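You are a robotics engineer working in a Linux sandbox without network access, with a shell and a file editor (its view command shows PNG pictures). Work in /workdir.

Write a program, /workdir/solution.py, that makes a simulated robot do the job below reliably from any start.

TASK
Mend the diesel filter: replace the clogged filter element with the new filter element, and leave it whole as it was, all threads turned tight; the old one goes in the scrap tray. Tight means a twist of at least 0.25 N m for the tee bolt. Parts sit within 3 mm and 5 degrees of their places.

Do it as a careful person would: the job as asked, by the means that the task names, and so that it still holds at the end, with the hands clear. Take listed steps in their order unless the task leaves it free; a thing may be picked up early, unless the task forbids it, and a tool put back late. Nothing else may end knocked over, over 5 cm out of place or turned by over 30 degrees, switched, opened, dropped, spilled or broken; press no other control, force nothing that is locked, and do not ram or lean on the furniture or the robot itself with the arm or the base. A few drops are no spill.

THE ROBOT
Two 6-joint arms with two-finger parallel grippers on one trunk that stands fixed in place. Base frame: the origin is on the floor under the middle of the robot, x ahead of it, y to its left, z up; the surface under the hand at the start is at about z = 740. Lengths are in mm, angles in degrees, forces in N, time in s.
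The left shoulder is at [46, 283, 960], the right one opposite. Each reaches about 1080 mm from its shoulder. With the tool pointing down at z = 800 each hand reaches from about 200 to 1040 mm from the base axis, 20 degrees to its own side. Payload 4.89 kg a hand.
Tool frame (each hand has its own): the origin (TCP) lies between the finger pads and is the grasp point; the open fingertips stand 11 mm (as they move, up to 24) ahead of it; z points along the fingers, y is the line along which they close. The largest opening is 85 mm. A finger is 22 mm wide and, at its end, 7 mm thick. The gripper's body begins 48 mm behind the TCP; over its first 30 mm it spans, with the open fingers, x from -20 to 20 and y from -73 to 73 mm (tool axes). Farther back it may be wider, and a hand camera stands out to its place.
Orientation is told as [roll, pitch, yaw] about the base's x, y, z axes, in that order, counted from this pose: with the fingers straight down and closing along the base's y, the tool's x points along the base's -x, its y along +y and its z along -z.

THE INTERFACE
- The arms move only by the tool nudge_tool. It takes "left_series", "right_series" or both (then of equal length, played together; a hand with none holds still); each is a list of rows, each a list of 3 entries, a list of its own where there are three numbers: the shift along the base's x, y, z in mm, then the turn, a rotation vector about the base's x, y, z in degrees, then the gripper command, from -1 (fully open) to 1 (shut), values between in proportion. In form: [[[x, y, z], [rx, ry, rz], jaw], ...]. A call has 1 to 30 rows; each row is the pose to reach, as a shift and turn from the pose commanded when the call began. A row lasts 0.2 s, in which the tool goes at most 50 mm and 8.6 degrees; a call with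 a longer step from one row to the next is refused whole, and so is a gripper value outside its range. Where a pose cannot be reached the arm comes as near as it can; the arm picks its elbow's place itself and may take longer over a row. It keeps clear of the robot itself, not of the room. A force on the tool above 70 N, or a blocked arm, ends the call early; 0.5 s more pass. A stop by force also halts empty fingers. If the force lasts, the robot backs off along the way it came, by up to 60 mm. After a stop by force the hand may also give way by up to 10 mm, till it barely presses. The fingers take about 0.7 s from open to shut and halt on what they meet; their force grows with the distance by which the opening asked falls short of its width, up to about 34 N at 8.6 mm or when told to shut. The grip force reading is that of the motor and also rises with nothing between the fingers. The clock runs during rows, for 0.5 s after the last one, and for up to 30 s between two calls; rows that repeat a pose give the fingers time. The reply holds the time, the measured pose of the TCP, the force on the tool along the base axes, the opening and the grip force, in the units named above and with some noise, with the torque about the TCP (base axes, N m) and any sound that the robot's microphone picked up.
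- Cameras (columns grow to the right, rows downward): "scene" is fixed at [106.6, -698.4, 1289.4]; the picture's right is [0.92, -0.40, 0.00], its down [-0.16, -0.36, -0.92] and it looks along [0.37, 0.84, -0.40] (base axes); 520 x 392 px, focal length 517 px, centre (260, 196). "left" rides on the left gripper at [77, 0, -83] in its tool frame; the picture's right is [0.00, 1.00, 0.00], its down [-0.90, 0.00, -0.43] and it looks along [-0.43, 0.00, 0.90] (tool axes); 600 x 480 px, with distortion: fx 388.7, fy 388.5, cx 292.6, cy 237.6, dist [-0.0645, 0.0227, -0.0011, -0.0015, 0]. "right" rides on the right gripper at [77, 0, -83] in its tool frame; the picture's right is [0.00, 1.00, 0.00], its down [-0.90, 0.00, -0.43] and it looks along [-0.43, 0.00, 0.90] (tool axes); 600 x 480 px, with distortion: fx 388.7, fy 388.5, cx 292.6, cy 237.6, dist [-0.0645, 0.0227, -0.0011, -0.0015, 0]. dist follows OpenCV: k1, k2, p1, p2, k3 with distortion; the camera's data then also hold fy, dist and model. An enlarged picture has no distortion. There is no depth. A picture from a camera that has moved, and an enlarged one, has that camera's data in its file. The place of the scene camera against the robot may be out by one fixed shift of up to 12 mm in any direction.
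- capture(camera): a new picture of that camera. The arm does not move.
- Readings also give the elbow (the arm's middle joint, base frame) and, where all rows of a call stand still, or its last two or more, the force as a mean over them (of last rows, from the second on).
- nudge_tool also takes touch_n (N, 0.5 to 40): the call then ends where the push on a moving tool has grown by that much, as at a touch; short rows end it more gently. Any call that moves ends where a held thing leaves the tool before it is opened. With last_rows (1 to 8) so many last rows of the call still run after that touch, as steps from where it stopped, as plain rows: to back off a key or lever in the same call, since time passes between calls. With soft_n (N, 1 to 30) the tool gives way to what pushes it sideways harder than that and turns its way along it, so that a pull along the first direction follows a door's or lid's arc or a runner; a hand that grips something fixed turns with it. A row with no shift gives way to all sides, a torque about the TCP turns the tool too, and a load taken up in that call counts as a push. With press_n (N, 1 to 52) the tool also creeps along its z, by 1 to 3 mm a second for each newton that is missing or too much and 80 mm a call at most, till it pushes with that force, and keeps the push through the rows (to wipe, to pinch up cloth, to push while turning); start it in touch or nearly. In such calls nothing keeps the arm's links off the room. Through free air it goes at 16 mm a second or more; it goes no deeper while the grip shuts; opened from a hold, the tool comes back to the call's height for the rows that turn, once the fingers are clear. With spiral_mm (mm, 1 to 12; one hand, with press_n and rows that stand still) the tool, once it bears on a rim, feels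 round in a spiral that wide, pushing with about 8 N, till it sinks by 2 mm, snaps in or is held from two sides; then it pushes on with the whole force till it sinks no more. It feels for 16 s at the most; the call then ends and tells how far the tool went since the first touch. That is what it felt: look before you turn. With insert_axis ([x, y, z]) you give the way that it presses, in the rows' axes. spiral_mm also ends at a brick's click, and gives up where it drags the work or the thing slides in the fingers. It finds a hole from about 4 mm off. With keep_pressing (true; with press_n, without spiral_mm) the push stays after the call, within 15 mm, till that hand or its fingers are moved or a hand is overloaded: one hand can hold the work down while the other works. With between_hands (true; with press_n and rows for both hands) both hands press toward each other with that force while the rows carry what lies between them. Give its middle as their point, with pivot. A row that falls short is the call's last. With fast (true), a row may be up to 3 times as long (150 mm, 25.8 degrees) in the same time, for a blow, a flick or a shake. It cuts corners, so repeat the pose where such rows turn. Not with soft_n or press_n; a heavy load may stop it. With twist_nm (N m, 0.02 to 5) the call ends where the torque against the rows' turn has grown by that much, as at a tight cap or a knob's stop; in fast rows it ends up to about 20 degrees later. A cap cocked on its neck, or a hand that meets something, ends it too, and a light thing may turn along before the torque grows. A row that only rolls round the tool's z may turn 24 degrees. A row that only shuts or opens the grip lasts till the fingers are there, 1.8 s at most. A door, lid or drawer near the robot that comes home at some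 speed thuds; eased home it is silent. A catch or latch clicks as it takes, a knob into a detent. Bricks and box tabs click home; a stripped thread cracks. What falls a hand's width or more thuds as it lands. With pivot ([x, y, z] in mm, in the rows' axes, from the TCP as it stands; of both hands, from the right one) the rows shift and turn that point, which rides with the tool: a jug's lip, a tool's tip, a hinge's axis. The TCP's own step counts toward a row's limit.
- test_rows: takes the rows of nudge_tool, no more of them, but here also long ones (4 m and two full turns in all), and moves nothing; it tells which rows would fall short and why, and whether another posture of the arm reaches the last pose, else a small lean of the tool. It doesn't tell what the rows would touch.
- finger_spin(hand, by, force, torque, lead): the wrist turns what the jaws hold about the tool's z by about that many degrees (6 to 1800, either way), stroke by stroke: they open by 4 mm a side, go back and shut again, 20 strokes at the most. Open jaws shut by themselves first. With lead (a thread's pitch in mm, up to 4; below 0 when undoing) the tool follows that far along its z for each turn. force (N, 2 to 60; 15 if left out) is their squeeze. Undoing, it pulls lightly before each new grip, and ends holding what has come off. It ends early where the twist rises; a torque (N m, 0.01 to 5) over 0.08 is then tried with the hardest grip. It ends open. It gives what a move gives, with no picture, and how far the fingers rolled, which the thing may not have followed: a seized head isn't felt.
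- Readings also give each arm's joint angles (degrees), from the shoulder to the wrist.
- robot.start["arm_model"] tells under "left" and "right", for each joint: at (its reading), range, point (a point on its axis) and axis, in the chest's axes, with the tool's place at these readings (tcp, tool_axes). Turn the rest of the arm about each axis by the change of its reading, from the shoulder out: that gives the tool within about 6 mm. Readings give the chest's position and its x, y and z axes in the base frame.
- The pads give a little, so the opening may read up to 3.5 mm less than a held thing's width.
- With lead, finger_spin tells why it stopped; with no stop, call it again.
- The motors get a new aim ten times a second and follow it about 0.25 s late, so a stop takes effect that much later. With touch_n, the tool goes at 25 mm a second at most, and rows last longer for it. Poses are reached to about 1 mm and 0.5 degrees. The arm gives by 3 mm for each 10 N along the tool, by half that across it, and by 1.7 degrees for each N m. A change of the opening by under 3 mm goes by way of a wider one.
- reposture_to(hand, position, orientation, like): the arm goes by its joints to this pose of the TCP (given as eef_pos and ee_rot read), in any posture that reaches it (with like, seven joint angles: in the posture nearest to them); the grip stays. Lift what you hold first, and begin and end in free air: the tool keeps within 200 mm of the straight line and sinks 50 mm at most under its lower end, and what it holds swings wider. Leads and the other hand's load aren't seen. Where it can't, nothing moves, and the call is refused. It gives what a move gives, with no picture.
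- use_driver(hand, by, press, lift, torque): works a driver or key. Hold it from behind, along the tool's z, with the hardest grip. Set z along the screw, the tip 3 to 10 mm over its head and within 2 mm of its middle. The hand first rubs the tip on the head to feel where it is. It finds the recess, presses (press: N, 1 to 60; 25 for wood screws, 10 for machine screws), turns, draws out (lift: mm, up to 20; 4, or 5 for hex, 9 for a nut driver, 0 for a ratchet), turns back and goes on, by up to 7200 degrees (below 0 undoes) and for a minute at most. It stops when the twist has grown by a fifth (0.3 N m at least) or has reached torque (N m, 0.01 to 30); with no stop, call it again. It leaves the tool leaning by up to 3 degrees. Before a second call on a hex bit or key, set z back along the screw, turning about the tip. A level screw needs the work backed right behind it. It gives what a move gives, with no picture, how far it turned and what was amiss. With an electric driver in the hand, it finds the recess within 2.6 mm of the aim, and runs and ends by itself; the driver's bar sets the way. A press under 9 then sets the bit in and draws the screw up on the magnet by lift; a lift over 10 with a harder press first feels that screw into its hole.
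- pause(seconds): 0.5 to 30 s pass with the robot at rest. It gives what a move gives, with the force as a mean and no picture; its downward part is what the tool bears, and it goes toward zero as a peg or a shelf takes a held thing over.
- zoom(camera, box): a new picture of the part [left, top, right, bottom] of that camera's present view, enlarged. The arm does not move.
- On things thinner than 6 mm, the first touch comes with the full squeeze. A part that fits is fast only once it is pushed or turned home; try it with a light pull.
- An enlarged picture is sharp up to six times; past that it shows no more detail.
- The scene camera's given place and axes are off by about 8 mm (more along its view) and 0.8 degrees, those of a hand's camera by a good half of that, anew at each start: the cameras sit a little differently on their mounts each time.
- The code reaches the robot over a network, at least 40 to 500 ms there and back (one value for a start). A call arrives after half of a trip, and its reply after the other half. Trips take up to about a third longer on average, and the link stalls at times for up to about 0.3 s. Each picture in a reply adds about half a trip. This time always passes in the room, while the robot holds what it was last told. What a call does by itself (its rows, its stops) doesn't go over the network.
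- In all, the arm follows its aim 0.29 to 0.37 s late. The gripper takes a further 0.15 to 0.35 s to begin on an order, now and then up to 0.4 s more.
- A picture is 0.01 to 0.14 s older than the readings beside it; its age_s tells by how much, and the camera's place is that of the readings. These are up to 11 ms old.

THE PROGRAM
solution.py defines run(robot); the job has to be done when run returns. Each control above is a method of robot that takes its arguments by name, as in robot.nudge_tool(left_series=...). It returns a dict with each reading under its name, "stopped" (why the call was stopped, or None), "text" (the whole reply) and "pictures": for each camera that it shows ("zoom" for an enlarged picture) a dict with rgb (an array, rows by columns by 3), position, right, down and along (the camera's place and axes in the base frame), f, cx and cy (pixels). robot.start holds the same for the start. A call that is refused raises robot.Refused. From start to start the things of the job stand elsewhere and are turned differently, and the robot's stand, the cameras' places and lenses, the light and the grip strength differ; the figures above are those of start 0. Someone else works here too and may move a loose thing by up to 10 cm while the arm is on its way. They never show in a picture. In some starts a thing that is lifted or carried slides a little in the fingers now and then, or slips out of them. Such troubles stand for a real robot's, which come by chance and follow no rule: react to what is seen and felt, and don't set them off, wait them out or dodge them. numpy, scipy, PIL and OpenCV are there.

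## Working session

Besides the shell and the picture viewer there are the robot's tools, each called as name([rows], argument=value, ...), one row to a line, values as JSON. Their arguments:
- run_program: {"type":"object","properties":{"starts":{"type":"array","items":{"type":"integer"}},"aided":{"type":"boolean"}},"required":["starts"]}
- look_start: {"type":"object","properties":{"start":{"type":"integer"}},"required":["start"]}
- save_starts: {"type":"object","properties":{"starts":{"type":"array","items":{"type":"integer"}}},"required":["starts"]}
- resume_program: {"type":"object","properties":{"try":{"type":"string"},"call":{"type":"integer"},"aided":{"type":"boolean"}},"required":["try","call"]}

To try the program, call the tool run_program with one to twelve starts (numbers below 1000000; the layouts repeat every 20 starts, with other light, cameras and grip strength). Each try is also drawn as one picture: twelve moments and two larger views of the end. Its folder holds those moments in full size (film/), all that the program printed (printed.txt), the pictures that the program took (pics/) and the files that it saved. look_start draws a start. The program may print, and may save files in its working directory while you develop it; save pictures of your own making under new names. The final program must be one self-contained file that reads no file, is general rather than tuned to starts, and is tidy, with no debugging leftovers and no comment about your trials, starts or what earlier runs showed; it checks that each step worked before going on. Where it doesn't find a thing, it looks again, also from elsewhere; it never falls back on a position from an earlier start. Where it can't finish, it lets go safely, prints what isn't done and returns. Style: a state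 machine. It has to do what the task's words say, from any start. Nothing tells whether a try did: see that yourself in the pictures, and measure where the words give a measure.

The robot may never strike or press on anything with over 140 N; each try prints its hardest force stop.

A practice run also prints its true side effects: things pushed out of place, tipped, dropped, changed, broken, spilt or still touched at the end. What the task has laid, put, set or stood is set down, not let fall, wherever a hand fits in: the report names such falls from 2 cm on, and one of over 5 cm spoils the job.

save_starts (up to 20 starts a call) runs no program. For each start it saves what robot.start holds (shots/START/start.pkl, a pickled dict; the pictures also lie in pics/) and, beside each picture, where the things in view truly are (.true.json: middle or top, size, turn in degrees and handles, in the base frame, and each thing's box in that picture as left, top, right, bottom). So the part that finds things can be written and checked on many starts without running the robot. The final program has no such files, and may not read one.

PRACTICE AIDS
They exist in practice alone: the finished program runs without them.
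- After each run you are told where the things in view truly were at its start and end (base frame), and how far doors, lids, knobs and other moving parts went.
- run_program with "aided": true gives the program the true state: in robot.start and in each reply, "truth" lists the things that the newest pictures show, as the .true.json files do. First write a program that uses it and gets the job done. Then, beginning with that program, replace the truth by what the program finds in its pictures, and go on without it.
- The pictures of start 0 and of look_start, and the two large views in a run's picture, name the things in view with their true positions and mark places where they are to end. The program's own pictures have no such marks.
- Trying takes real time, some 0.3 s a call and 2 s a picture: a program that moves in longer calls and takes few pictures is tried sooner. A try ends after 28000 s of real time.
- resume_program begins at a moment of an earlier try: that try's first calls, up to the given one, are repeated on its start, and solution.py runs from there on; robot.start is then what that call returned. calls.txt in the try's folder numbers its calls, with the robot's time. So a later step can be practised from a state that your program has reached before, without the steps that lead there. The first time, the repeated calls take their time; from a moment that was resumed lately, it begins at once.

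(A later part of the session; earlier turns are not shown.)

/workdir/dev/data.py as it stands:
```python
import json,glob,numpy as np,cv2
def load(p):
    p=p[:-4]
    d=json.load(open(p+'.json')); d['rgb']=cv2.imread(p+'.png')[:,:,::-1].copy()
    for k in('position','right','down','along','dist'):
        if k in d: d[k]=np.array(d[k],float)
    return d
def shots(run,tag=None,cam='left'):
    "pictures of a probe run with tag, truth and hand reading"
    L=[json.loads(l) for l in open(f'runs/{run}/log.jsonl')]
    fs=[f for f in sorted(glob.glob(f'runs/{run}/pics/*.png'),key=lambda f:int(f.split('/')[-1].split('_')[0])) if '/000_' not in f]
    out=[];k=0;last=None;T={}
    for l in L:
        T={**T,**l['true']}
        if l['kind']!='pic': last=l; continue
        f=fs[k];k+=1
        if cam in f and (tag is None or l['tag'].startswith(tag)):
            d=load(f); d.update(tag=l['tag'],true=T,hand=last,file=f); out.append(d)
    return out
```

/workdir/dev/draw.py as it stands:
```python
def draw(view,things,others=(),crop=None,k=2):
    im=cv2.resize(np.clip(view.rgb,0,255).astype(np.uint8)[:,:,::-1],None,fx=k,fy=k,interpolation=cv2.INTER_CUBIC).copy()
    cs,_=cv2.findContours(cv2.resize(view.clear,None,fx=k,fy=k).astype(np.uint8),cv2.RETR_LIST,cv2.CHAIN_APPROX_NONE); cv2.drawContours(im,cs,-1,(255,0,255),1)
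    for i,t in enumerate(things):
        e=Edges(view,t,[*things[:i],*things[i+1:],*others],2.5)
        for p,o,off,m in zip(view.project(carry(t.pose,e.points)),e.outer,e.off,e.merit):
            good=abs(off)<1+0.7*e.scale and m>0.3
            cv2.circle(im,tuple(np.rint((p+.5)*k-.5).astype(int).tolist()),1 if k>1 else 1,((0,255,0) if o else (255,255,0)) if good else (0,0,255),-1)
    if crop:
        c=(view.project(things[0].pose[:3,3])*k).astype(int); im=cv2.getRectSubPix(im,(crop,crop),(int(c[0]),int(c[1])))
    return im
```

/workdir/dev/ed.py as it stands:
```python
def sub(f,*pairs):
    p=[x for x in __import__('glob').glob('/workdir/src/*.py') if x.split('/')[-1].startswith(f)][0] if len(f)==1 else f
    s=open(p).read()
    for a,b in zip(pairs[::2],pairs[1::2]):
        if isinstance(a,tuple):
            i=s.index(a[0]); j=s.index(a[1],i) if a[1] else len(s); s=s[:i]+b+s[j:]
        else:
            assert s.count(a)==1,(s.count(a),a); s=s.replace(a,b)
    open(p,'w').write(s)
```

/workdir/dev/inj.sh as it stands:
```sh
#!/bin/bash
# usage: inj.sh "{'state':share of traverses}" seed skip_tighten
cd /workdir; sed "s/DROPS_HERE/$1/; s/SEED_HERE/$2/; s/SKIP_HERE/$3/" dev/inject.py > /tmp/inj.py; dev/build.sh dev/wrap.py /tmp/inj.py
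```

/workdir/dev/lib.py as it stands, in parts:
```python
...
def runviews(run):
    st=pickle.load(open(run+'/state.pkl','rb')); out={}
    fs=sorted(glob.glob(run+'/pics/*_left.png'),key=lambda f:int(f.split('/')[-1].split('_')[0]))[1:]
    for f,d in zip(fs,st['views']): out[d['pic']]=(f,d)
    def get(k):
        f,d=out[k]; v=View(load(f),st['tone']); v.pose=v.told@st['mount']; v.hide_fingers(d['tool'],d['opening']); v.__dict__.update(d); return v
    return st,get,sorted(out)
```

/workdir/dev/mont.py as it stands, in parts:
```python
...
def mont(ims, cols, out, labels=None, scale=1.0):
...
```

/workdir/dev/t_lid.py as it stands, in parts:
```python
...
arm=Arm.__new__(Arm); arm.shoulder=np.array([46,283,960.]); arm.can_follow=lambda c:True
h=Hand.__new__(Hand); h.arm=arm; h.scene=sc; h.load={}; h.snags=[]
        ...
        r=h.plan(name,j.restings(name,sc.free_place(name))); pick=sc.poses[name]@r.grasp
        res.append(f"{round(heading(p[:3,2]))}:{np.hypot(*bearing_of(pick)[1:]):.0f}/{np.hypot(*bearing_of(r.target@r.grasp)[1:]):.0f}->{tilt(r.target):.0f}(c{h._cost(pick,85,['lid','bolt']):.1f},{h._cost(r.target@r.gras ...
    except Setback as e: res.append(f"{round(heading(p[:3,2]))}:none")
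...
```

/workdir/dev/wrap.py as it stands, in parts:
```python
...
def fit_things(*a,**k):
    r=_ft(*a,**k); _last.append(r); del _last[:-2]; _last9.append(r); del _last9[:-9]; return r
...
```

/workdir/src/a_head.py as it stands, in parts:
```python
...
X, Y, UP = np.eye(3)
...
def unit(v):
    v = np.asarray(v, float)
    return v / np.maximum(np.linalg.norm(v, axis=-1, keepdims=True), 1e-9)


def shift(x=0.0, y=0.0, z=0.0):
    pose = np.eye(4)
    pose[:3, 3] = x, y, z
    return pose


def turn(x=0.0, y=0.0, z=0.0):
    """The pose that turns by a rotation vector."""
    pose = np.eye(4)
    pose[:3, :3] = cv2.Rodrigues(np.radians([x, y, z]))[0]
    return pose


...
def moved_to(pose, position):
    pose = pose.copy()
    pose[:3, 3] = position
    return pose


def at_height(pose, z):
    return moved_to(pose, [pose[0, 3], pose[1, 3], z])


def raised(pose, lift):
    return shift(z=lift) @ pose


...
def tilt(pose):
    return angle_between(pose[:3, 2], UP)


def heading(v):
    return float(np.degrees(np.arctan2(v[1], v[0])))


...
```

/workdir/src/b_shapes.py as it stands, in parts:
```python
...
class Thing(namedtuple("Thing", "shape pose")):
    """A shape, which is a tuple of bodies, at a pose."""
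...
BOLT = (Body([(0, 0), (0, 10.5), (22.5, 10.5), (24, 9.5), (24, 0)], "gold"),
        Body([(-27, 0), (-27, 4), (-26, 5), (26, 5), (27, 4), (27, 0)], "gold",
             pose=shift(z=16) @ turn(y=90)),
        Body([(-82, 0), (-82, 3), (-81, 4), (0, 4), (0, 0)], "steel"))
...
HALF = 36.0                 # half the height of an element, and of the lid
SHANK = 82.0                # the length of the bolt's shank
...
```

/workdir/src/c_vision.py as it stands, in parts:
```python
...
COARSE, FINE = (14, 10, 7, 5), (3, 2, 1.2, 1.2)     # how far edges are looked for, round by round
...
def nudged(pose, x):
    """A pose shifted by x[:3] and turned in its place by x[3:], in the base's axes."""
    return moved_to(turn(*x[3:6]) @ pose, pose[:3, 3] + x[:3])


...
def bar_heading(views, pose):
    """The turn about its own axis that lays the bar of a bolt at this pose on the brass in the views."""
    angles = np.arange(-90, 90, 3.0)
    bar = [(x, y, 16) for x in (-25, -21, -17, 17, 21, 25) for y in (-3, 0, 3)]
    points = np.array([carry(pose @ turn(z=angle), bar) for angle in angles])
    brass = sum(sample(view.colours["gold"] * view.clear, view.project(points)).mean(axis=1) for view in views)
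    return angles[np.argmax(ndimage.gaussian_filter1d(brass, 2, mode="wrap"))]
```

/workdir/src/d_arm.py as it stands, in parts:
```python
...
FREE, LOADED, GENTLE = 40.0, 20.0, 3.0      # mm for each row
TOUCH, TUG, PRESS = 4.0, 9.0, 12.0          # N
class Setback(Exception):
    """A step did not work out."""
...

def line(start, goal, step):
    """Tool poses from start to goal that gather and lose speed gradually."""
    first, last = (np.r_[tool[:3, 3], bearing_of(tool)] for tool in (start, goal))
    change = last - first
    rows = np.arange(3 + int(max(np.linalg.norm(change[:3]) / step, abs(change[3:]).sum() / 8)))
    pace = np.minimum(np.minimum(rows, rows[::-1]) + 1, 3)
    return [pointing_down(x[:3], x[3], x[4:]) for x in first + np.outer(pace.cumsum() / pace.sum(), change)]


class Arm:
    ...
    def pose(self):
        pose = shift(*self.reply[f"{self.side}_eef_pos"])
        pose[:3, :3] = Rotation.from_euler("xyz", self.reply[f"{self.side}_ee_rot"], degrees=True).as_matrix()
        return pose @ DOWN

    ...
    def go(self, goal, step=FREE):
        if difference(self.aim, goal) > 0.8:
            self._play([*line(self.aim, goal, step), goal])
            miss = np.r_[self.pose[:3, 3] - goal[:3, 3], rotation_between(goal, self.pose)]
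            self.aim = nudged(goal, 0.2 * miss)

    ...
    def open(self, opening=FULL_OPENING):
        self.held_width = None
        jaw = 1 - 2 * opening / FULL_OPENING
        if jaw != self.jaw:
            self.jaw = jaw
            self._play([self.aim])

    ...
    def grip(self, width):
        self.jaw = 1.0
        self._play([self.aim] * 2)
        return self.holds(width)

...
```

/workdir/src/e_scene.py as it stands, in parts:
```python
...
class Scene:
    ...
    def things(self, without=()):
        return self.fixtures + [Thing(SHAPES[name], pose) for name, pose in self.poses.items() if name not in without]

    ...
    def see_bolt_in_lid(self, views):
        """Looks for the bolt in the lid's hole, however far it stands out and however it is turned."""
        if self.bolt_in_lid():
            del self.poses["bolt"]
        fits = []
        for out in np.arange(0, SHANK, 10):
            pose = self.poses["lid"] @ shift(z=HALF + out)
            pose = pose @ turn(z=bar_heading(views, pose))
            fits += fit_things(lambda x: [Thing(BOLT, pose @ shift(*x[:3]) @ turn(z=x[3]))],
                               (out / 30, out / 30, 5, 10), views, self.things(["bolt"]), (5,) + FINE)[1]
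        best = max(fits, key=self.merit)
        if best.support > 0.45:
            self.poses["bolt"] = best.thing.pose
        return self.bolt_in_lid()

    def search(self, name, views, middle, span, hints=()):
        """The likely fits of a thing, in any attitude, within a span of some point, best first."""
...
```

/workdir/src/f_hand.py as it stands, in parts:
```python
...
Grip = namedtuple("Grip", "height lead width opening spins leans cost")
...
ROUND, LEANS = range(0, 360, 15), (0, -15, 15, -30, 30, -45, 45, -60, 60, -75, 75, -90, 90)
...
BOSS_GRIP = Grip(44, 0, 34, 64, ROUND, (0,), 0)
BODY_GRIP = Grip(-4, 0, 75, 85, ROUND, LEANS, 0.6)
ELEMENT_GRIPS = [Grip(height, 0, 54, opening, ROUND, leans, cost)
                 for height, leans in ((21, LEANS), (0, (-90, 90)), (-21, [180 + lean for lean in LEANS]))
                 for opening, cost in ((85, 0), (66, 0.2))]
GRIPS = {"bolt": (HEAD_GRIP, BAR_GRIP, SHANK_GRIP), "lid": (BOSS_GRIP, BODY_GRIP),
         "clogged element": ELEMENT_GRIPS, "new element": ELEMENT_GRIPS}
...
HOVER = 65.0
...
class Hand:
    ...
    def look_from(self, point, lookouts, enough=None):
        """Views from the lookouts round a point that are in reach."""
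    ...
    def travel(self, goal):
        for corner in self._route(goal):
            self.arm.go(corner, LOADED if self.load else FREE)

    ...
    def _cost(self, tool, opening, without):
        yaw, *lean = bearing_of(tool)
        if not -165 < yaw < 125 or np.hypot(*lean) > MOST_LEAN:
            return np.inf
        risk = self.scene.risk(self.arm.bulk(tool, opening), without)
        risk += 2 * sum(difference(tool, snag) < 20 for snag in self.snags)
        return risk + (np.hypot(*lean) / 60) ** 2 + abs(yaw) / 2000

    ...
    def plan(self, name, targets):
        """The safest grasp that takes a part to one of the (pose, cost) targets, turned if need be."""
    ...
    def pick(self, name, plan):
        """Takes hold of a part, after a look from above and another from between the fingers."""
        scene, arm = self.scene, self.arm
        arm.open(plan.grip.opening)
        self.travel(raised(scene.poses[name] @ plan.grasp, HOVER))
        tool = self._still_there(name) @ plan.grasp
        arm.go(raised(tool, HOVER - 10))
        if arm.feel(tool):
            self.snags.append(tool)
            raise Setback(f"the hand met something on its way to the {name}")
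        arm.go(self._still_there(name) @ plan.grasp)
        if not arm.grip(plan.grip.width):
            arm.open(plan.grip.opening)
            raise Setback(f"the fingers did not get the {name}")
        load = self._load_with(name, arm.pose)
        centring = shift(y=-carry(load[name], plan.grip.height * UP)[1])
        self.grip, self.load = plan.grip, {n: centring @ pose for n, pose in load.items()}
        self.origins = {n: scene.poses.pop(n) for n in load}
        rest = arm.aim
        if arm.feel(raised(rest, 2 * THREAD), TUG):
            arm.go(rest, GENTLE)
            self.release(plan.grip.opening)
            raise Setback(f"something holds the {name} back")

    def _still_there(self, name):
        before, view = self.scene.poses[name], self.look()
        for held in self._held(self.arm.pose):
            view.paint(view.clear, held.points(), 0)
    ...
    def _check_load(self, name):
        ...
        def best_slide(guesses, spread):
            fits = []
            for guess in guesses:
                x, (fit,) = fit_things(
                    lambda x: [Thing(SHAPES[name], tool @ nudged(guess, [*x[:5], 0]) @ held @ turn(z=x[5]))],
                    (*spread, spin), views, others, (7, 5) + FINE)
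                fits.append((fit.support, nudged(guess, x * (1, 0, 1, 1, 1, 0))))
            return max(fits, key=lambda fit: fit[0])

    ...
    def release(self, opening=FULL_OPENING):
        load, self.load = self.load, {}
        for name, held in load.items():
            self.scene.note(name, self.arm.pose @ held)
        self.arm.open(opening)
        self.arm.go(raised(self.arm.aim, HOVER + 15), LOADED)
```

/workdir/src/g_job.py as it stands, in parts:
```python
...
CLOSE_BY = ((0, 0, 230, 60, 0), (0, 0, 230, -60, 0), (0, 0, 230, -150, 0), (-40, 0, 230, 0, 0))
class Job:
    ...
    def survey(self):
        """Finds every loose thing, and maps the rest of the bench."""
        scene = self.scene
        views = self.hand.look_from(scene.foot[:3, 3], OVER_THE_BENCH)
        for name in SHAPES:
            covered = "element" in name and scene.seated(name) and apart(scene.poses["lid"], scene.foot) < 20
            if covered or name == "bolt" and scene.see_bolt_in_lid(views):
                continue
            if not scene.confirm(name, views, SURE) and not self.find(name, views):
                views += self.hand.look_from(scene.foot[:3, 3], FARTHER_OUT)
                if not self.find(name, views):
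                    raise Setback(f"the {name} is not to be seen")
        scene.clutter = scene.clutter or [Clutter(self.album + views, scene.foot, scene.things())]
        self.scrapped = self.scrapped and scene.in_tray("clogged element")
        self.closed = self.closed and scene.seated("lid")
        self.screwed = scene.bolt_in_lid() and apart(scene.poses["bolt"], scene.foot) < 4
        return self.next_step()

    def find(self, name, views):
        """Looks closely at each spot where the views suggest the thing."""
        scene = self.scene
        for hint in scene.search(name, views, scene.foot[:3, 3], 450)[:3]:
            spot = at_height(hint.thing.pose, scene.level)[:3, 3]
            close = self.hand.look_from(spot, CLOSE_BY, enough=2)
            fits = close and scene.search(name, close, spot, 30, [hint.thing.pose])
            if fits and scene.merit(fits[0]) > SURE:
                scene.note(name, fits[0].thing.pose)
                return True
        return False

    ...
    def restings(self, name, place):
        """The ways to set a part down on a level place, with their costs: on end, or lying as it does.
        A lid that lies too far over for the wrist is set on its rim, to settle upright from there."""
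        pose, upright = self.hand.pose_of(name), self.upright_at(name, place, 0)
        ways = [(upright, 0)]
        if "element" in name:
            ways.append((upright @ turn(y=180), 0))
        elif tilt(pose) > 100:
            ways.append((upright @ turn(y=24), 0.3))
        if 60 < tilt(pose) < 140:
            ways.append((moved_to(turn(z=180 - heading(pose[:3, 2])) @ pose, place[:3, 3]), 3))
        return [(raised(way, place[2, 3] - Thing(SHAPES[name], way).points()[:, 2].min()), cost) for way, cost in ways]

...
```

```bash
cd /workdir && cp dev/final_035.py /tmp/keep.py; for s in 5 7; do echo "=== $s"; sed -n '/!!/,$p' runs/036_start$s/log.txt | grep -E "lid\[|bolt\[|plan |setback|_check_load" | grep -v picture | sed -E 's/F \[.*\] T [-0-9.]+//; s/\): the force on the tool changed/TOUCH/; s/\[\[.*//; s/^([0-9]+) [0-9.]+ /\1 /; s/\.[0-9]([],])/\1/g' | cut -c1-150 | head -34; done
```

```text
=== 5
110 22  [570, 369, 1022] [0, 0, -74]  o 0.1  thud lid[549, 564, 780]y36t104 bolt[566, 528, 768]y-161t110
##   setback: the part slipped out of the fingers
    plan (-4, 0, 75, 85) pick [116, 22, 27] put [105, -52, -6] at [570, 369, 788] (2.2s)
142 2  [549, 565, 781] [16, -31, 110]  o 76.1   lid[550, 564, 780]y35t104
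143 9 {'touch_n': 9.0} [548, 566, 797] [16, -31, 110]  o 76.1   lid[548, 565, 794]y40t114 bolt[562, 530, 775]y-166t120
144 6  [548, 565, 856] [16, -30, 110]  o 76.1   lid[544, 568, 847]y50t144 bolt[549, 536, 796]y178t151
145 18  [569, 371, 856] [9, 51, 109]  o 76.1   lid[570, 362, 839]y23t117 bolt[577, 312, 808]y170t124
146 5  [569, 371, 832] [9, 51, 109]  o 76.1   lid[569, 362, 815]y23t117 bolt[576, 313, 788]y179t119
    _check_load lid [568, 374, 840] tilt 17.3 yaw -61 err [-0, 12, 24] true tilt 118 0.50/0.15 0.46/0.13
148 5  [570, 367, 804] [11, 44, 107]  o 75.5   lid[570, 359, 789]y18t108 bolt[575, 310, 776]y-175t102
149 15 {'touch_n': 4.0} [570, 366, 794] [11, 44, 107]  o 75.5 : the force on the tool changed   lid[570, 358, 780]y15t102 bolt[576, 308, 771]y-174t97
150 11 {'touch_n': 4.0} [569, 367, 793] [11, 44, 107]  o 75.5 : the force on the tool changed   lid[569, 359, 780]y12t96 bolt[576, 308, 773]y-174t99
151 1  [569, 367, 794] [11, 44, 107]  o 85.2   lid[571, 363, 778]y9t93 bolt[577, 309, 772]y-175t98
##   setback: the lid did not stay where it was put
    plan (-4, 0, 75, 85) pick [97, 2, 0] put [0, 0, -2] at [660, 15, 777] (1.8s)
185 9 {'touch_n': 9.0} [569, 366, 793] [0, -2, 97]  o 75.3   lid[570, 364, 791]y15t100 bolt[577, 310, 778]y-176t105
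186 12  [570, 365, 971] [0, -1, 97]  o 74.7   lid[571, 363, 967]y20t107 bolt[579, 311, 947]y-177t113
187 22  [665, 17, 969] [0, -2, 0]  o 74.7   lid[663, 17, 965]y-77t107 bolt[610, 15, 946]y84t114
188 11  [663, 16, 825] [0, -1, 0]  o 74.4   new [558, -10, 776]y-33t0 lid[661, 16, 824]y-86t95 bolt[612, 16, 822]y90t89
    _check_load lid [659, 16, 826] tilt 91.8 yaw -6 err [-1, -0, 2] true tilt 95 0.82/0.48 0.82/0.48
190 4  [664, 14, 802] [0, -2, 0]  o 74.4   new [552, -31, 776]y-37t0 lid[662, 15, 797]y-78t109 bolt[617, 15, 780]y68t115
191 15 {'touch_n': 4.0} [664, 15, 785] [0, -2, 0]  o 74.4 : the force on the tool changed   new [552, -32, 776]y-39t0 lid[662, 16, 781]y-78t108 bolt[6
192 10 {'touch_n': 4.0} [663, 15, 785] [0, -1, 0]  o 74.4 : the force on the tool changed   lid[662, 15, 781]y-78t108 bolt[621, 15, 766]y86t108
193 1  [664, 15, 785] [0, -1, 0]  o 85.3   lid[665, 13, 780]y-81t103 bolt[620, 13, 767]y85t109
##   setback: the lid is not upright yet
##   setback: the bolt is not to be seen
##   setback: the bolt is not to be seen
##   setback: the bolt is not to be seen
##   setback: the bolt is not to be seen
##   setback: the bolt is not to be seen
##   setback: the bolt is not to be seen
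##   setback: the bolt is not to be seen
=== 7
164 21  [522, 318, 1023] [-0, -0, -60]  o 0.0  thud, thud lid[511, 487, 781]y46t112 bolt[519, 464, 770]y-155t113
##   setback: the part slipped out of the fingers
    plan (-4, 0, 75, 85) pick [116, 9, 36] put [120, -66, -21] at [520, 319, 788] (1.4s)
188 22 {'touch_n': 4.0} [509, 489, 782] [30, -22, 109]  o 85.1   lid[505, 485, 781]y48t111 bolt[515, 462, 770]y-155t113
191 2  [504, 487, 782] [30, -22, 111]  o 76.0   bolt[514, 462, 770]y-155t113
192 9 {'touch_n': 9.0} [505, 487, 798] [30, -22, 111]  o 76.0   lid[504, 485, 794]y52t120 bolt[511, 461, 779]y-164t126
193 6  [504, 486, 855] [29, -22, 111]  o 76.0   lid[498, 489, 846]y60t148 bolt[487, 463, 793]y179t155
194 20  [519, 321, 856] [30, 65, 140]  o 76.0   lid[521, 309, 842]y29t104 bolt[541, 255, 823]y172t111
195 5  [518, 322, 830] [30, 65, 140]  o 76.0   lid[520, 310, 816]y29t104 bolt[539, 256, 797]y171t111
    _check_load lid [517, 329, 835] tilt 13.6 yaw -44 err [-2, 19, 19] true tilt 104 0.49/0.47 0.48/0.48
197 6  [520, 313, 806] [12, 48, 126]  o 76.0   lid[522, 306, 792]y35t109 bolt[543, 257, 777]y-160t103
198 15 {'touch_n': 4.0} [520, 313, 792] [12, 48, 125]  o 75.6 : the force on the tool changed   lid[522, 306, 780]y31t101 bolt[544, 256, 771]y-158t97
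199 11 {'touch_n': 4.0} [520, 314, 791] [12, 48, 125]  o 75.6 : the force on the tool changed   lid[522, 306, 779]y30t99 bolt[545, 256, 771]y-158t97
200 1  [520, 315, 792] [12, 48, 125]  o 85.1   lid[518, 312, 778]y26t92 bolt[544, 257, 772]y-155t98
201 8  [521, 312, 873] [12, 48, 125]  o 85.1   bolt[544, 256, 772]y-155t98
##   setback: the bolt is not to be seen in the lid
    plan (-4, 0, 75, 85) pick [111, 24, 26] put [100, -59, -10] at [520, 319, 776] (1.4s)
229 2  [518, 313, 778] [17, -30, 105]  o 74.5   lid[518, 312, 778]y25t92
230 9 {'touch_n': 9.0} [519, 314, 794] [17, -30, 105]  o 74.5   lid[519, 312, 791]y26t98 bolt[542, 256, 778]y-158t105
231 5  [518, 313, 827] [17, -30, 105]  o 74.5   lid[517, 311, 819]y30t115 bolt[533, 260, 790]y-163t121
232 20  [519, 320, 827] [0, 60, 100]  o 74.5   lid[521, 308, 804]y13t109 bolt[531, 252, 783]y-177t111
233 4  [519, 319, 820] [0, 60, 100]  o 74.5   lid[522, 307, 797]y13t109 bolt[531, 254, 779]y-176t107
    _check_load lid [519, 321, 814] tilt 2.7 yaw -70 err [-2, 14, 17] true tilt 109 0.35/0.18 0.32/0.23
235 5  [521, 318, 807] [-4, 60, 100]  o 74.5   lid[525, 305, 784]y17t104 bolt[537, 254, 773]y-170t99
236 15 {'touch_n': 4.0} [520, 318, 801] [-4, 60, 100]  o 74.5 : the force on the tool changed   lid[525, 304, 779]y16t101 bolt[537, 253, 771]y-169t97
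237 13 {'touch_n': 4.0} [520, 317, 801] [-4, 60, 100]  o 74.5 : the force on the tool changed   lid[525, 304, 779]y16t100 bolt[537, 253, 771]y-168t97
238 1  [520, 316, 800] [-4, 60, 100]  o 85.0   lid[525, 310, 777]y13t92 bolt[538, 254, 772]y-169t98
##   setback: the lid did not stay where it was put
    plan (-4, 0, 75, 85) pick [103, 1, 0] put [0, 0, -1] at [520, 319, 777] (1.2s)
265 2  [525, 312, 777] [0, -1, 103]  o 74.2   lid[526, 310, 777]y13t92 bolt[538, 254, 772]y-170t98
266 9 {'touch_n': 9.0} [525, 312, 794] [0, -1, 102]  o 74.2   lid[526, 310, 792]y15t100 bolt[538, 255, 779]y-173t106
267 4  [524, 312, 812] [0, -1, 102]  o 74.2   lid[525, 310, 809]y16t107 bolt[536, 257, 789]y-176t113
268 17  [524, 318, 824] [-0, -1, 0]  o 74.2   lid[522, 319, 820]y-87t107 bolt[468, 319, 800]y81t114
    _check_load lid [520, 318, 820] tilt 107.3 yaw 1 err [-1, -0, -0] true tilt 107 0.65/0.51 0.65/0.49
```

```bash
cd /workdir && cat > dev/sum2.sh <<'E'
#!/bin/bash
n=$1; shift
for r in "$@"; do echo "=== $r"; sed -n '/!!/,$p' $r/log.txt | grep -E "lid\[|plan |setback|search" | grep -v picture | sed -E 's/F \[.*\] T [-0-9.]+//; s/\)?: the force on the tool changed/TOUCH/; s/\[\[.*//; s/^([0-9]+) [0-9.]+ [0-9]+ /\1 /; s/\.[0-9]([],])/\1/g; s/\{.touch_n.: /t/; s/, /,/g' | cut -c1-130 | head -$n; done
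E
chmod +x dev/sum2.sh; dev/sum2.sh 11 runs/036_start{11,13,19}; grep -B1 "met something" runs/036_start11/log.txt | grep touch | cut -c1-130
python - <<'E'
exec(open('dev/lib.py').read())
ims=[];lab=[]
for run,key in (('036_start11','met something'),('036_start19','no safe grasp'),('036_start5','bolt is not to be seen')):
    st,get,keys=runviews('runs/'+run); L=open(f'runs/{run}/log.txt').read().split('\n')
    i=next(k for k,l in enumerate(L) if key in l); p=[int(l.split()[2]) for l in L[:i] if ' picture ' in l][-1]
    for k in ((p-1,p) if run!='036_start5' else (p-9,p-8)):
        ims.append(np.clip(get(k).rgb,0,255).astype(np.uint8)[...,::-1]); lab.append(f'{run} {k}')
mont(ims,3,'/tmp/m.png',lab,0.6)
E
```

```text
=== runs/036_start11
144  [471,213,1021] [0,-0,-90]  o 0.1  thud lid[506,263,780]y21t120 bolt[506,276,772]y-3t115
##   setback: the part slipped out of the fingers
    search lid [506,264,777] tilt 124.4 yaw -127 err [0,1,-2] true tilt 120 0.89/0.51 [] (16.9s)
    search lid [506,262,778] tilt 119.9 yaw -122 err [0,-0,-1] true tilt 120 0.97/0.98 [0.96] (3.7s)
    plan (-4,0,75,85) pick [90,-59,-31] put [36,12,-38] at [470,213,788] (0.7s)
166  [506,258,846] [-47,53,64]  o 85.3   lid[507,263,781]y22t119 bolt[507,276,772]y-3t115
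168  [506,259,837] [-46,54,66]  o 85.3   lid[509,263,781]y26t119 bolt[507,277,772]y-3t115
169 t4.0} [506,259,836] [-46,54,66]  o 85.3 TOUCH   lid[509,263,780]y27t119 bolt[507,277,772]y-2t115
##   setback: the hand met something on its way to the lid
    search bolt [506,277,772] tilt 115.4 yaw 177 err [-0,0,0] true tilt 115 0.64/0.40 [0.35,0.34] (22.2s)
    search bolt [507,276,770] tilt 114.4 yaw 178 err [0,-0,-1] true tilt 115 0.63/0.76 [0.63] (7.0s)
=== runs/036_start13
110  [469,268,1022] [-0,-0,74]  o 0.0  thud lid[458,400,780]y54t124 bolt[456,394,773]y173t117
##   setback: the part slipped out of the fingers
    search lid [457,399,781] tilt 123.1 yaw 105 err [-0,-0,1] true tilt 124 0.87/0.53 [] (18.5s)
    search lid [457,400,779] tilt 123.2 yaw 101 err [-0,0,-0] true tilt 124 0.93/0.98 [0.92] (3.0s)
    search bolt [455,393,775] tilt 115.9 yaw -6 err [-1,-0,2] true tilt 117 0.57/0.45 [0.38,0.36] (20.7s)
    search bolt [455,393,772] tilt 117.2 yaw -6 err [-0,-0,-0] true tilt 117 0.65/0.70 [0.65] (3.3s)
    plan (-4,0,75,85) pick [74,46,-14] put [74,-49,14] at [469,270,789] (0.7s)
141  [458,402,782] [0,-48,73]  o 74.9   lid[458,400,780]y54t123
142 t9.0} [458,403,798] [0,-48,73]  o 74.9   lid[458,401,795]y55t125 bolt[453,386,785]y177t131
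143  [458,404,849] [0,-48,73]  o 74.9   lid[458,401,846]y55t125 bolt[454,387,837]y178t132
144  [470,271,850] [0,51,73]  o 74.9   lid[470,268,853]y-94t28 bolt[469,264,859]y147t28
=== runs/036_start19
110  [470,270,1023] [-0,0,-75]  o 0.0  thud lid[378,413,780]y-115t107 bolt[418,397,766]y-107t107
##   setback: the part slipped out of the fingers
    search lid [379,412,780] tilt 106.9 yaw 109 err [1,-0,0] true tilt 107 0.76/0.44 [] (20.7s)
    search lid [378,412,778] tilt 107.0 yaw 75 err [0,-0,-1] true tilt 107 0.88/1.00 [0.85] (3.3s)
    plan (-4,0,75,85) pick [-21,17,44] put [-21,-13,-34] at [470,269,788] (1.4s)
137 t9.0} [374,414,797] [0,46,-21]  o 74.7   lid[377,413,794]y-116t111 bolt[420,396,774]y-103t118
138  [374,413,898] [0,46,-21]  o 74.7   lid[376,413,891]y-118t124 bolt[397,399,751]y-109t90
139  [468,270,898] [-0,-36,-21]  o 74.7   lid[476,268,900]y-103t41
140  [469,270,832] [-0,-36,-21]  o 74.7   lid[476,268,833]y-103t41
142  [472,269,798] [1,-22,-21]  o 74.7   lid[479,266,797]y-105t55
143 t4.0} [472,268,791] [1,-22,-21]  o 74.7 TOUCH   lid[480,266,791]y-105t55
169 381.9 22 {'touch_n': 4.0} [506.1, 259.2, 836.0] [-46.9, 54.0, 66.9] F [-0.1, -0.6, 0.5] T 0.01 o 85.3 : the force on the tool 
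192 452.6 22 {'touch_n': 4.0} [509.6, 259.6, 832.4] [35.9, -42.4, -93.3] F [-0.3, 0.4, -0.1] T 0.0 o 85.3 : the force on the tool 
216 527.2 22 {'touch_n': 4.0} [510.6, 259.5, 834.4] [-35.9, 42.6, 88.0] F [-0.2, -0.5, 0.1] T -0.04 o 85.3 : the force on the tool
273 701.2 22 {'touch_n': 4.0} [515.0, 256.4, 829.6] [30.1, -29.8, -80.4] F [-0.4, -0.7, 0.5] T -0.01 o 85.3 : the force on the too
323 847.0 22 {'touch_n': 4.0} [516.4, 258.6, 833.8] [-29.8, 29.9, 103.7] F [-0.4, 0.2, 0.8] T -0.01 o 85.3 : the force on the tool
```

View /tmp/m.png

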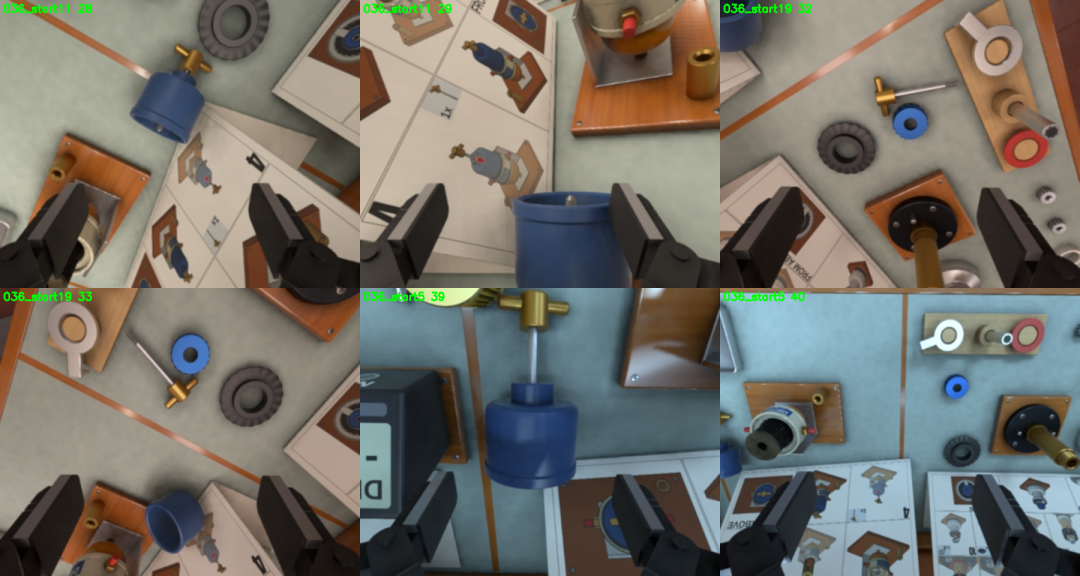

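```bash
cd /workdir && python - <<'E'
exec(open('dev/ed.py').read())
sub('d','''def line(start, goal, step):
''','''def backed_off(tool, distance):
    """A tool pose moved up, as steeply as it can be without a finger crossing what lies between them."""
    return shift(*distance * unit(UP - tool[2, 1] * tool[:3, 1])) @ tool


def line(start, goal, step):
''')
sub('f','''BODY_GRIP = Grip(-4, 0, 75, 85, ROUND, LEANS, 0.6)
''','''NECK_GRIPS = (Grip(33.5, 15, 34, 85, ROUND, (-85, 85), 0.3),
              Grip(36, 14, 34, 85, ROUND, (-70, 70, -55, 55, -40, 40), 0.3))
BODY_GRIP = Grip(5, 0, 75, 85, ROUND, LEANS, 2)        # far from the middle of the weight: the lid may swivel
''','"lid": (BOSS_GRIP, BODY_GRIP),','"lid": (BOSS_GRIP, *NECK_GRIPS, BODY_GRIP),',
'self.travel(raised(scene.poses[name] @ plan.grasp, HOVER))','self.travel(backed_off(scene.poses[name] @ plan.grasp, HOVER))',
'arm.go(raised(tool, HOVER - 10))','arm.go(backed_off(tool, HOVER - 10))',
'self.arm.go(raised(self.arm.aim, HOVER + 15), LOADED)','self.arm.go(backed_off(self.arm.aim, HOVER + 15), LOADED)',
'''            raise Setback(f"something holds the {name} back")
''','''            raise Setback(f"something holds the {name} back")
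        droop = tilt(self.origins[name]) - 85
        if len(load) > 1 and droop > 0:     # the bolt would slide out of a lid that hangs head down
            arm.go(nudged(arm.aim, [0, 0, 30, *-droop * self.origins[name][:3, 1]]), LOADED)
''')
sub('e',('''        fits = []
        for out in np.arange(0, SHANK, 10):''','''        best = max(fits, key=self.merit)'''),'''        fits, hole = [], self.poses["lid"] @ shift(z=HALF - 11)
        for out in np.arange(0, SHANK, 10):
            bolt = shift(z=11 + out) @ turn(z=bar_heading(views, hole @ shift(z=11 + out)))
            play, reaches = (5, (10, 7, 5)) if tilt(hole) > 20 else (out / 15, (5,))
            fits += fit_things(lambda x: [Thing(BOLT, hole @ turn(*x[:2]) @ shift(z=x[2]) @ turn(z=x[3]) @ bolt)],
                               (play, play, 5, 10), views, self.things(["bolt"]), reaches + FINE)[1]
''')
sub('g','''            if covered or name == "bolt" and scene.see_bolt_in_lid(views):
''','''            if covered or name == "bolt" and self.find_bolt_in_lid(views):
''','''    def find(self, name, views):
''','''    def look_closely(self, pose):
        return self.hand.look_from(at_height(pose, self.scene.level)[:3, 3], CLOSE_BY, enough=2)

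    def find_bolt_in_lid(self, views):
        lid = self.scene.poses["lid"]
        return self.scene.see_bolt_in_lid(tilt(lid) > 20 and self.look_closely(lid) or views)

    def find(self, name, views):
''','''            spot = at_height(hint.thing.pose, scene.level)[:3, 3]
            close = self.hand.look_from(spot, CLOSE_BY, enough=2)
            fits = close and scene.search(name, close, spot, 30, [hint.thing.pose])
''','''            pose = hint.thing.pose
            close = self.look_closely(pose)
            fits = close and scene.search(name, close, pose[:3, 3], 30, [pose])
''')
sub('/workdir/dev/t_lid.py',"(c{h._cost(pick","(g{r.grip.height},c{h._cost(pick")
E
python dev/t_lid.py 14 123 | tail -1; python dev/t_lid.py 4 90 | tail -1; grep -B200 "does not come free" runs/036_start7/log.txt | grep -E -B1 "twist_nm" | tail -14 | grep -v '^--' | sed -E 's/\{.*\}//' | cut -c1-150
```

```text
-142:36/67->24(g5,c1.1,1.7;1s) -51:38/61->24(g33.5,c0.7,1.1;1s) 45:36/67->24(g5,c1.8,1.4;1s) -7:none -40:41/62->24(g33.5,c1.1,1.2;1s) 121:41/62->24(g33.5,c1.1,1.1;1s) 146:38/61->24(g33.5,c0.6,1.6;0s) -151:38/61->24(g33.5,c0.6,1.2;2s) -18:48/51->24(g5,c1.1,0.8;1s) 179:38/61->24(g33.5,c0.7,1.2;1s) 149:38/61->24(g33.5,c0.8,1.5;1s) -24:38/61->24(g33.5,c0.5,1.1;1s) -166:41/62->24(g33.5,c1.8,1.1;1s) 15:43/43->123(g5,c4.3,1.4;0s)
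-142:5/5->90(g33.5,c0.1,0.0;2s) -51:45/45->0(g5,c0.8,0.7;1s) 45:16/16->90(g33.5,c0.9,0.2;2s) -7:5/5->90(g33.5,c0.1,0.2;1s)
81 179.3 2  [520.1, 138.6, 950.1] [-0.1, 0.1, -89.9] F [0.01, -0.14, -0.03] T 0.0 o 21.9   
82 182.7 13  [519.9, 141.3, 950.9] [0.1, -0.2, 90.4] F [0.99, 6.61, -9.79] T -0.05 o 21.9   bolt[520, 140, 893]y-88t0
85 190.3 2  [520.2, 138.6, 950.3] [-0.2, 0.0, -90.1] F [-0.96, 0.02, 0.01] T -0.01 o 21.8   
86 193.7 13  [520.0, 141.3, 951.2] [0.0, -0.2, 90.0] F [1.22, 3.49, -10.46] T -0.07 o 21.8   bolt[520, 140, 894]y92t0
89 200.8 2  [520.2, 138.8, 950.6] [-0.1, 0.0, -90.0] F [-1.39, 0.17, 0.37] T 0.01 o 22.0   
90 204.2 13  [520.1, 141.2, 951.1] [0.1, -0.3, 90.4] F [0.63, 6.74, -13.57] T -0.06 o 22.0   bolt[520, 140, 895]y-88t0
93 211.6 2  [519.9, 138.5, 950.7] [0.0, 0.0, -89.9] F [-1.59, -0.04, 0.33] T 0.01 o 22.1   
94 215.0 13  [520.0, 138.7, 955.7] [0.1, -0.1, 90.0] F [-0.19, 1.54, -0.99] T 0.01 o 22.1   lid[520, 138, 880]y-90t0 bolt[520, 137, 900]y92t0
126 272.5 2  [520.1, 140.0, 951.1] [0.0, 0.1, -87.7] F [-1.81, 0.05, 0.19] T 0.01 o 22.0   
127 274.4 12  [521.0, 139.4, 954.2] [0.1, 0.2, -36.3] F [0.7, 0.0, 4.7] T 0.04 o 22.0 : the torque grew by the amount   lid[520, 140, 880]y-90t0 bolt[
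```

```bash
cd /workdir && python - <<'E'
exec(open('dev/ed.py').read())
sub('g',('        ways = [(upright, 0)]\n','        return [(raised(way'),'''        lying = moved_to(turn(z=180 - heading(pose[:3, 2])) @ pose, place[:3, 3])
        ways = [(upright, 0)]
        if 60 < tilt(pose) < 140:
            ways += ([(upright @ turn(y=24), 0.6), (lying, 5)] if name == "lid" else
                     [(upright @ turn(y=180), 0), (lying, 2)])
''')
E
python dev/t_lid.py 6 90 | tail -1; dev/inj.sh "{'set lid aside':1}" 1 1
```

```text
-142:5/61->24(g33.5,c0.1,1.2;2s) -51:5/61->24(g33.5,c0.0,1.1;1s) 45:16/62->24(g33.5,c0.8,1.2;2s) -7:5/61->24(g33.5,c0.1,1.1;1s) -40:5/61->24(g33.5,c0.0,1.1;1s) 121:5/61->24(g33.5,c0.1,1.4;2s)
1531 solution.py
```

run_program(starts=[5,7,11,13,19], aided=true)

```text
start 5: the program ran to its end; ended at 501 s after 226 calls; force stops 0; side effects: none; picture: runs/037_start5/film.png
truly, at the start (base frame, mm): new filter element middle [559.0, -10.0, 776.0], turned -33.0 degrees; filter lid middle [570.0, 190.0, 880.0], turned -90.0 degrees; tee bolt middle [570.0, 190.0, 887.0], turned -90.0 degrees; scrap tray top [420.0, 35.0, 744.0], turned -90.0 degrees; feeder arm middle [409.0, 483.0, 773.0], turned -70.0 degrees; yellow plug middle [548.0, -87.0, 748.0], turned -90.0 degrees; scrap tray middle [420.0, 35.0, 752.0], turned -90.0 degrees; drive shaft middle [405.0, 568.0, 802.0], turned -90.0 degrees; yellow lead middle [435.0, -135.0, 743.0]; yellow plug middle [548.0, -183.0, 748.0], turned -90.0 degrees; top nut middle [515.0, 525.0, 750.0], turned -90.0 degrees; parts block middle [405.0, 565.0, 763.0], turned -90.0 degrees; red plug middle [548.0, -252.0, 748.0], turned -90.0 degrees; jaw crown middle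 [625.0, 525.0, 750.0], turned -90.0 degrees; thrust washer middle [405.0, 640.0, 764.0], turned -90.0 degrees; red lead middle [435.0, -300.0, 743.0]
truly, at the end (base frame, mm): filter lid middle [571.0, 190.0, 880.0], turned -59.0 degrees; tee bolt middle [570.0, 190.0, 895.0], turned 60.0 degrees; clogged filter element middle [420.0, 34.0, 780.0], turned -90.0 degrees; scrap tray top [420.0, 35.0, 744.0], turned -90.0 degrees; leaflet middle [799.0, 242.0, 873.0], turned -84.0 degrees
  setback: the part slipped out of the fingers
  setback: the lid did not stay where it was put
Done: the filter is mended.

start 7: the program ran to its end; ended at 610 s after 261 calls; force stops 0; side effects: none; picture: runs/037_start7/film.png
truly, at the start (base frame, mm): new filter element middle [554.0, -19.0, 776.0], turned 152.0 degrees; filter lid middle [520.0, 140.0, 880.0], turned -90.0 degrees; tee bolt middle [520.0, 140.0, 887.0], turned -90.0 degrees; scrap tray top [370.0, -15.0, 744.0], turned -90.0 degrees; jaw crown middle [575.0, 475.0, 750.0], turned -90.0 degrees; leaflet middle [728.0, 156.0, 873.0], turned -94.0 degrees; top nut middle [465.0, 475.0, 750.0], turned -90.0 degrees; yellow plug middle [498.0, -137.0, 748.0], turned -90.0 degrees; yellow plug middle [498.0, -233.0, 748.0], turned -90.0 degrees; red plug middle [498.0, -302.0, 748.0], turned -90.0 degrees; yellow lead middle [385.0, -185.0, 743.0]; leaflet middle [764.0, 645.0, 873.0], turned -90.0 degrees
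truly, at the end (base frame, mm): filter lid middle [519.0, 140.0, 880.0], turned 44.0 degrees; tee bolt middle [520.0, 140.0, 895.0], turned 43.0 degrees; clogged filter element middle [370.0, -16.0, 780.0], turned -90.0 degrees; scrap tray top [370.0, -15.0, 744.0], turned -90.0 degrees; leaflet middle [728.0, 156.0, 873.0], turned -94.0 degrees; red plug middle [498.0, -398.0, 748.0], turned -90.0 degrees; scrap tray middle [370.0, -15.0, 752.0], turned -90.0 degrees
  setback: something holds the lid back
  setback: the part slipped out of the fingers
  setback: the lid did not stay where it was put
Done: the filter is mended.

start 11: the program ran to its end; ended at 586 s after 259 calls; force stops 0; side effects: none; picture: runs/037_start11/film.png
truly, at the start (base frame, mm): new filter element middle [454.0, -124.0, 776.0], turned -132.0 degrees; filter lid middle [470.0, 40.0, 880.0], turned -90.0 degrees; tee bolt middle [470.0, 40.0, 887.0], turned -90.0 degrees; scrap tray top [320.0, -115.0, 744.0], turned -90.0 degrees; leaflet middle [667.0, 89.0, 873.0], turned -77.0 degrees; wiring chart middle [726.0, -450.0, 873.0], turned -90.0 degrees; yellow plug middle [448.0, -237.0, 748.0], turned -90.0 degrees; jaw crown middle [525.0, 375.0, 750.0], turned -90.0 degrees; feeder arm middle [309.0, 333.0, 773.0], turned -70.0 degrees; top nut middle [415.0, 375.0, 750.0], turned -90.0 degrees
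truly, at the end (base frame, mm): filter lid middle [470.0, 39.0, 880.0], turned -30.0 degrees; tee bolt middle [470.0, 40.0, 895.0], turned 48.0 degrees; clogged filter element middle [319.0, -117.0, 780.0], turned -90.0 degrees; scrap tray top [320.0, -115.0, 744.0], turned -90.0 degrees; leaflet middle [667.0, 89.0, 873.0], turned -77.0 degrees; red plug middle [448.0, -498.0, 748.0], turned -90.0 degrees; red plug middle [448.0, -402.0, 748.0], turned -90.0 degrees; wiring chart middle [726.0, -450.0, 873.0], turned -90.0 degrees; red lead middle [335.0, -450.0, 743.0]; scrap tray middle [320.0, -115.0, 752.0], turned -90.0 degrees
  setback: something holds the lid back
  setback: the part slipped out of the fingers
  setback: the lid did not stay where it was put
Done: the filter is mended.

start 13: the program ran to its end; ended at 624 s after 260 calls; force stops 0; side effects: none; picture: runs/037_start13/film.png
truly, at the start (base frame, mm): new filter element middle [549.0, -57.0, 776.0], turned -83.0 degrees; filter lid middle [470.0, 90.0, 880.0], turned -90.0 degrees; tee bolt middle [470.0, 90.0, 887.0], turned -90.0 degrees; scrap tray top [320.0, -65.0, 744.0], turned -90.0 degrees; wiring chart middle [726.0, -400.0, 873.0], turned -90.0 degrees; yellow plug middle [448.0, -187.0, 748.0], turned -90.0 degrees; yellow plug middle [448.0, -283.0, 748.0], turned -90.0 degrees; leaflet middle [714.0, 595.0, 873.0], turned -90.0 degrees; red plug middle [448.0, -352.0, 748.0], turned -90.0 degrees; leaflet middle [701.0, 86.0, 873.0], turned -91.0 degrees; jaw crown middle [525.0, 425.0, 750.0], turned -90.0 degrees; yellow lead middle [335.0, -235.0, 743.0]
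truly, at the end (base frame, mm): filter lid middle [471.0, 90.0, 880.0], turned -79.0 degrees; tee bolt middle [470.0, 90.0, 895.0], turned -169.0 degrees; clogged filter element middle [320.0, -64.0, 780.0], turned -91.0 degrees; scrap tray top [320.0, -65.0, 744.0], turned -90.0 degrees; leaflet middle [701.0, 86.0, 873.0], turned -91.0 degrees; red plug middle [448.0, -448.0, 748.0], turned -90.0 degrees; red plug middle [448.0, -352.0, 748.0], turned -90.0 degrees; scrap tray middle [320.0, -65.0, 752.0], turned -90.0 degrees; wiring chart middle [726.0, -400.0, 873.0], turned -90.0 degrees
  setback: the part slipped out of the fingers
  setback: the lid did not stay where it was put
  setback: the bolt is not to be seen
Done: the filter is mended.

start 19: the program ran to its end; ended at 545 s after 227 calls; force stops 0; side effects: none; picture: runs/037_start19/film.png
truly, at the start (base frame, mm): new filter element middle [458.0, -90.0, 776.0], turned -8.0 degrees; filter lid middle [470.0, 90.0, 880.0], turned -90.0 degrees; tee bolt middle [470.0, 90.0, 887.0], turned -90.0 degrees; scrap tray top [320.0, -65.0, 744.0], turned -90.0 degrees; leaflet middle [662.0, 78.0, 873.0], turned -87.0 degrees; jaw crown middle [525.0, 425.0, 750.0], turned -90.0 degrees; yellow plug middle [448.0, -187.0, 748.0], turned -90.0 degrees; top nut middle [415.0, 425.0, 750.0], turned -90.0 degrees; yellow plug middle [448.0, -283.0, 748.0], turned -90.0 degrees
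truly, at the end (base frame, mm): filter lid middle [471.0, 90.0, 880.0], turned 44.0 degrees; tee bolt middle [470.0, 90.0, 895.0], turned 4.0 degrees; clogged filter element middle [321.0, -66.0, 780.0], turned -89.0 degrees; scrap tray top [320.0, -65.0, 744.0], turned -90.0 degrees; leaflet middle [662.0, 78.0, 873.0], turned -87.0 degrees; red plug middle [448.0, -448.0, 748.0], turned -90.0 degrees; red plug middle [448.0, -352.0, 748.0], turned -90.0 degrees; wiring chart middle [726.0, -400.0, 873.0], turned -90.0 degrees; red lead middle [335.0, -400.0, 743.0]; scrap tray middle [320.0, -65.0, 752.0], turned -90.0 degrees
  setback: the part slipped out of the fingers
  setback: the lid did not stay where it was put
Done: the filter is mended.
```

```bash
cd /workdir; ls; ls src dev; cat dev/build.sh; cat dev/inj.sh; wc -l src/*
```

```text
dev
pics
runs
shots
solution.py
src
start0
view
dev:
base.py
build.sh
cam.py
clut.py
data.py
draw.py
ed.py
final_023.py
final_035.py
inj.sh
inject.py
lib.py
mont.py
mounts.pkl
mounts2.pkl
probe.py
slides.py
sum.sh
sum2.sh
t_a.py
t_cal.py
t_cal2.py
t_col.py
t_hand.py
t_hb.py
t_held.py
t_lid.py
t_load.py
t_prof.py
t_see.py
t_start.py
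t_tray.py
torq.py
wrap.py

src:
a_head.py
b_shapes.py
c_vision.py
d_arm.py
e_scene.py
f_hand.py
g_job.py
#!/bin/bash
# no argument: the final program; otherwise the named dev files are appended
cd /workdir; cat src/*.py "$@" > solution.py; python -c "import solution" && wc -l solution.py
#!/bin/bash
# usage: inj.sh "{'state':share of traverses}" seed skip_tighten
cd /workdir; sed "s/DROPS_HERE/$1/; s/SEED_HERE/$2/; s/SKIP_HERE/$3/" dev/inject.py > /tmp/inj.py; dev/build.sh dev/wrap.py /tmp/inj.py
  103 src/a_head.py
  158 src/b_shapes.py
  250 src/c_vision.py
  154 src/d_arm.py
  187 src/e_scene.py
  233 src/f_hand.py
  337 src/g_job.py
 1422 total
```

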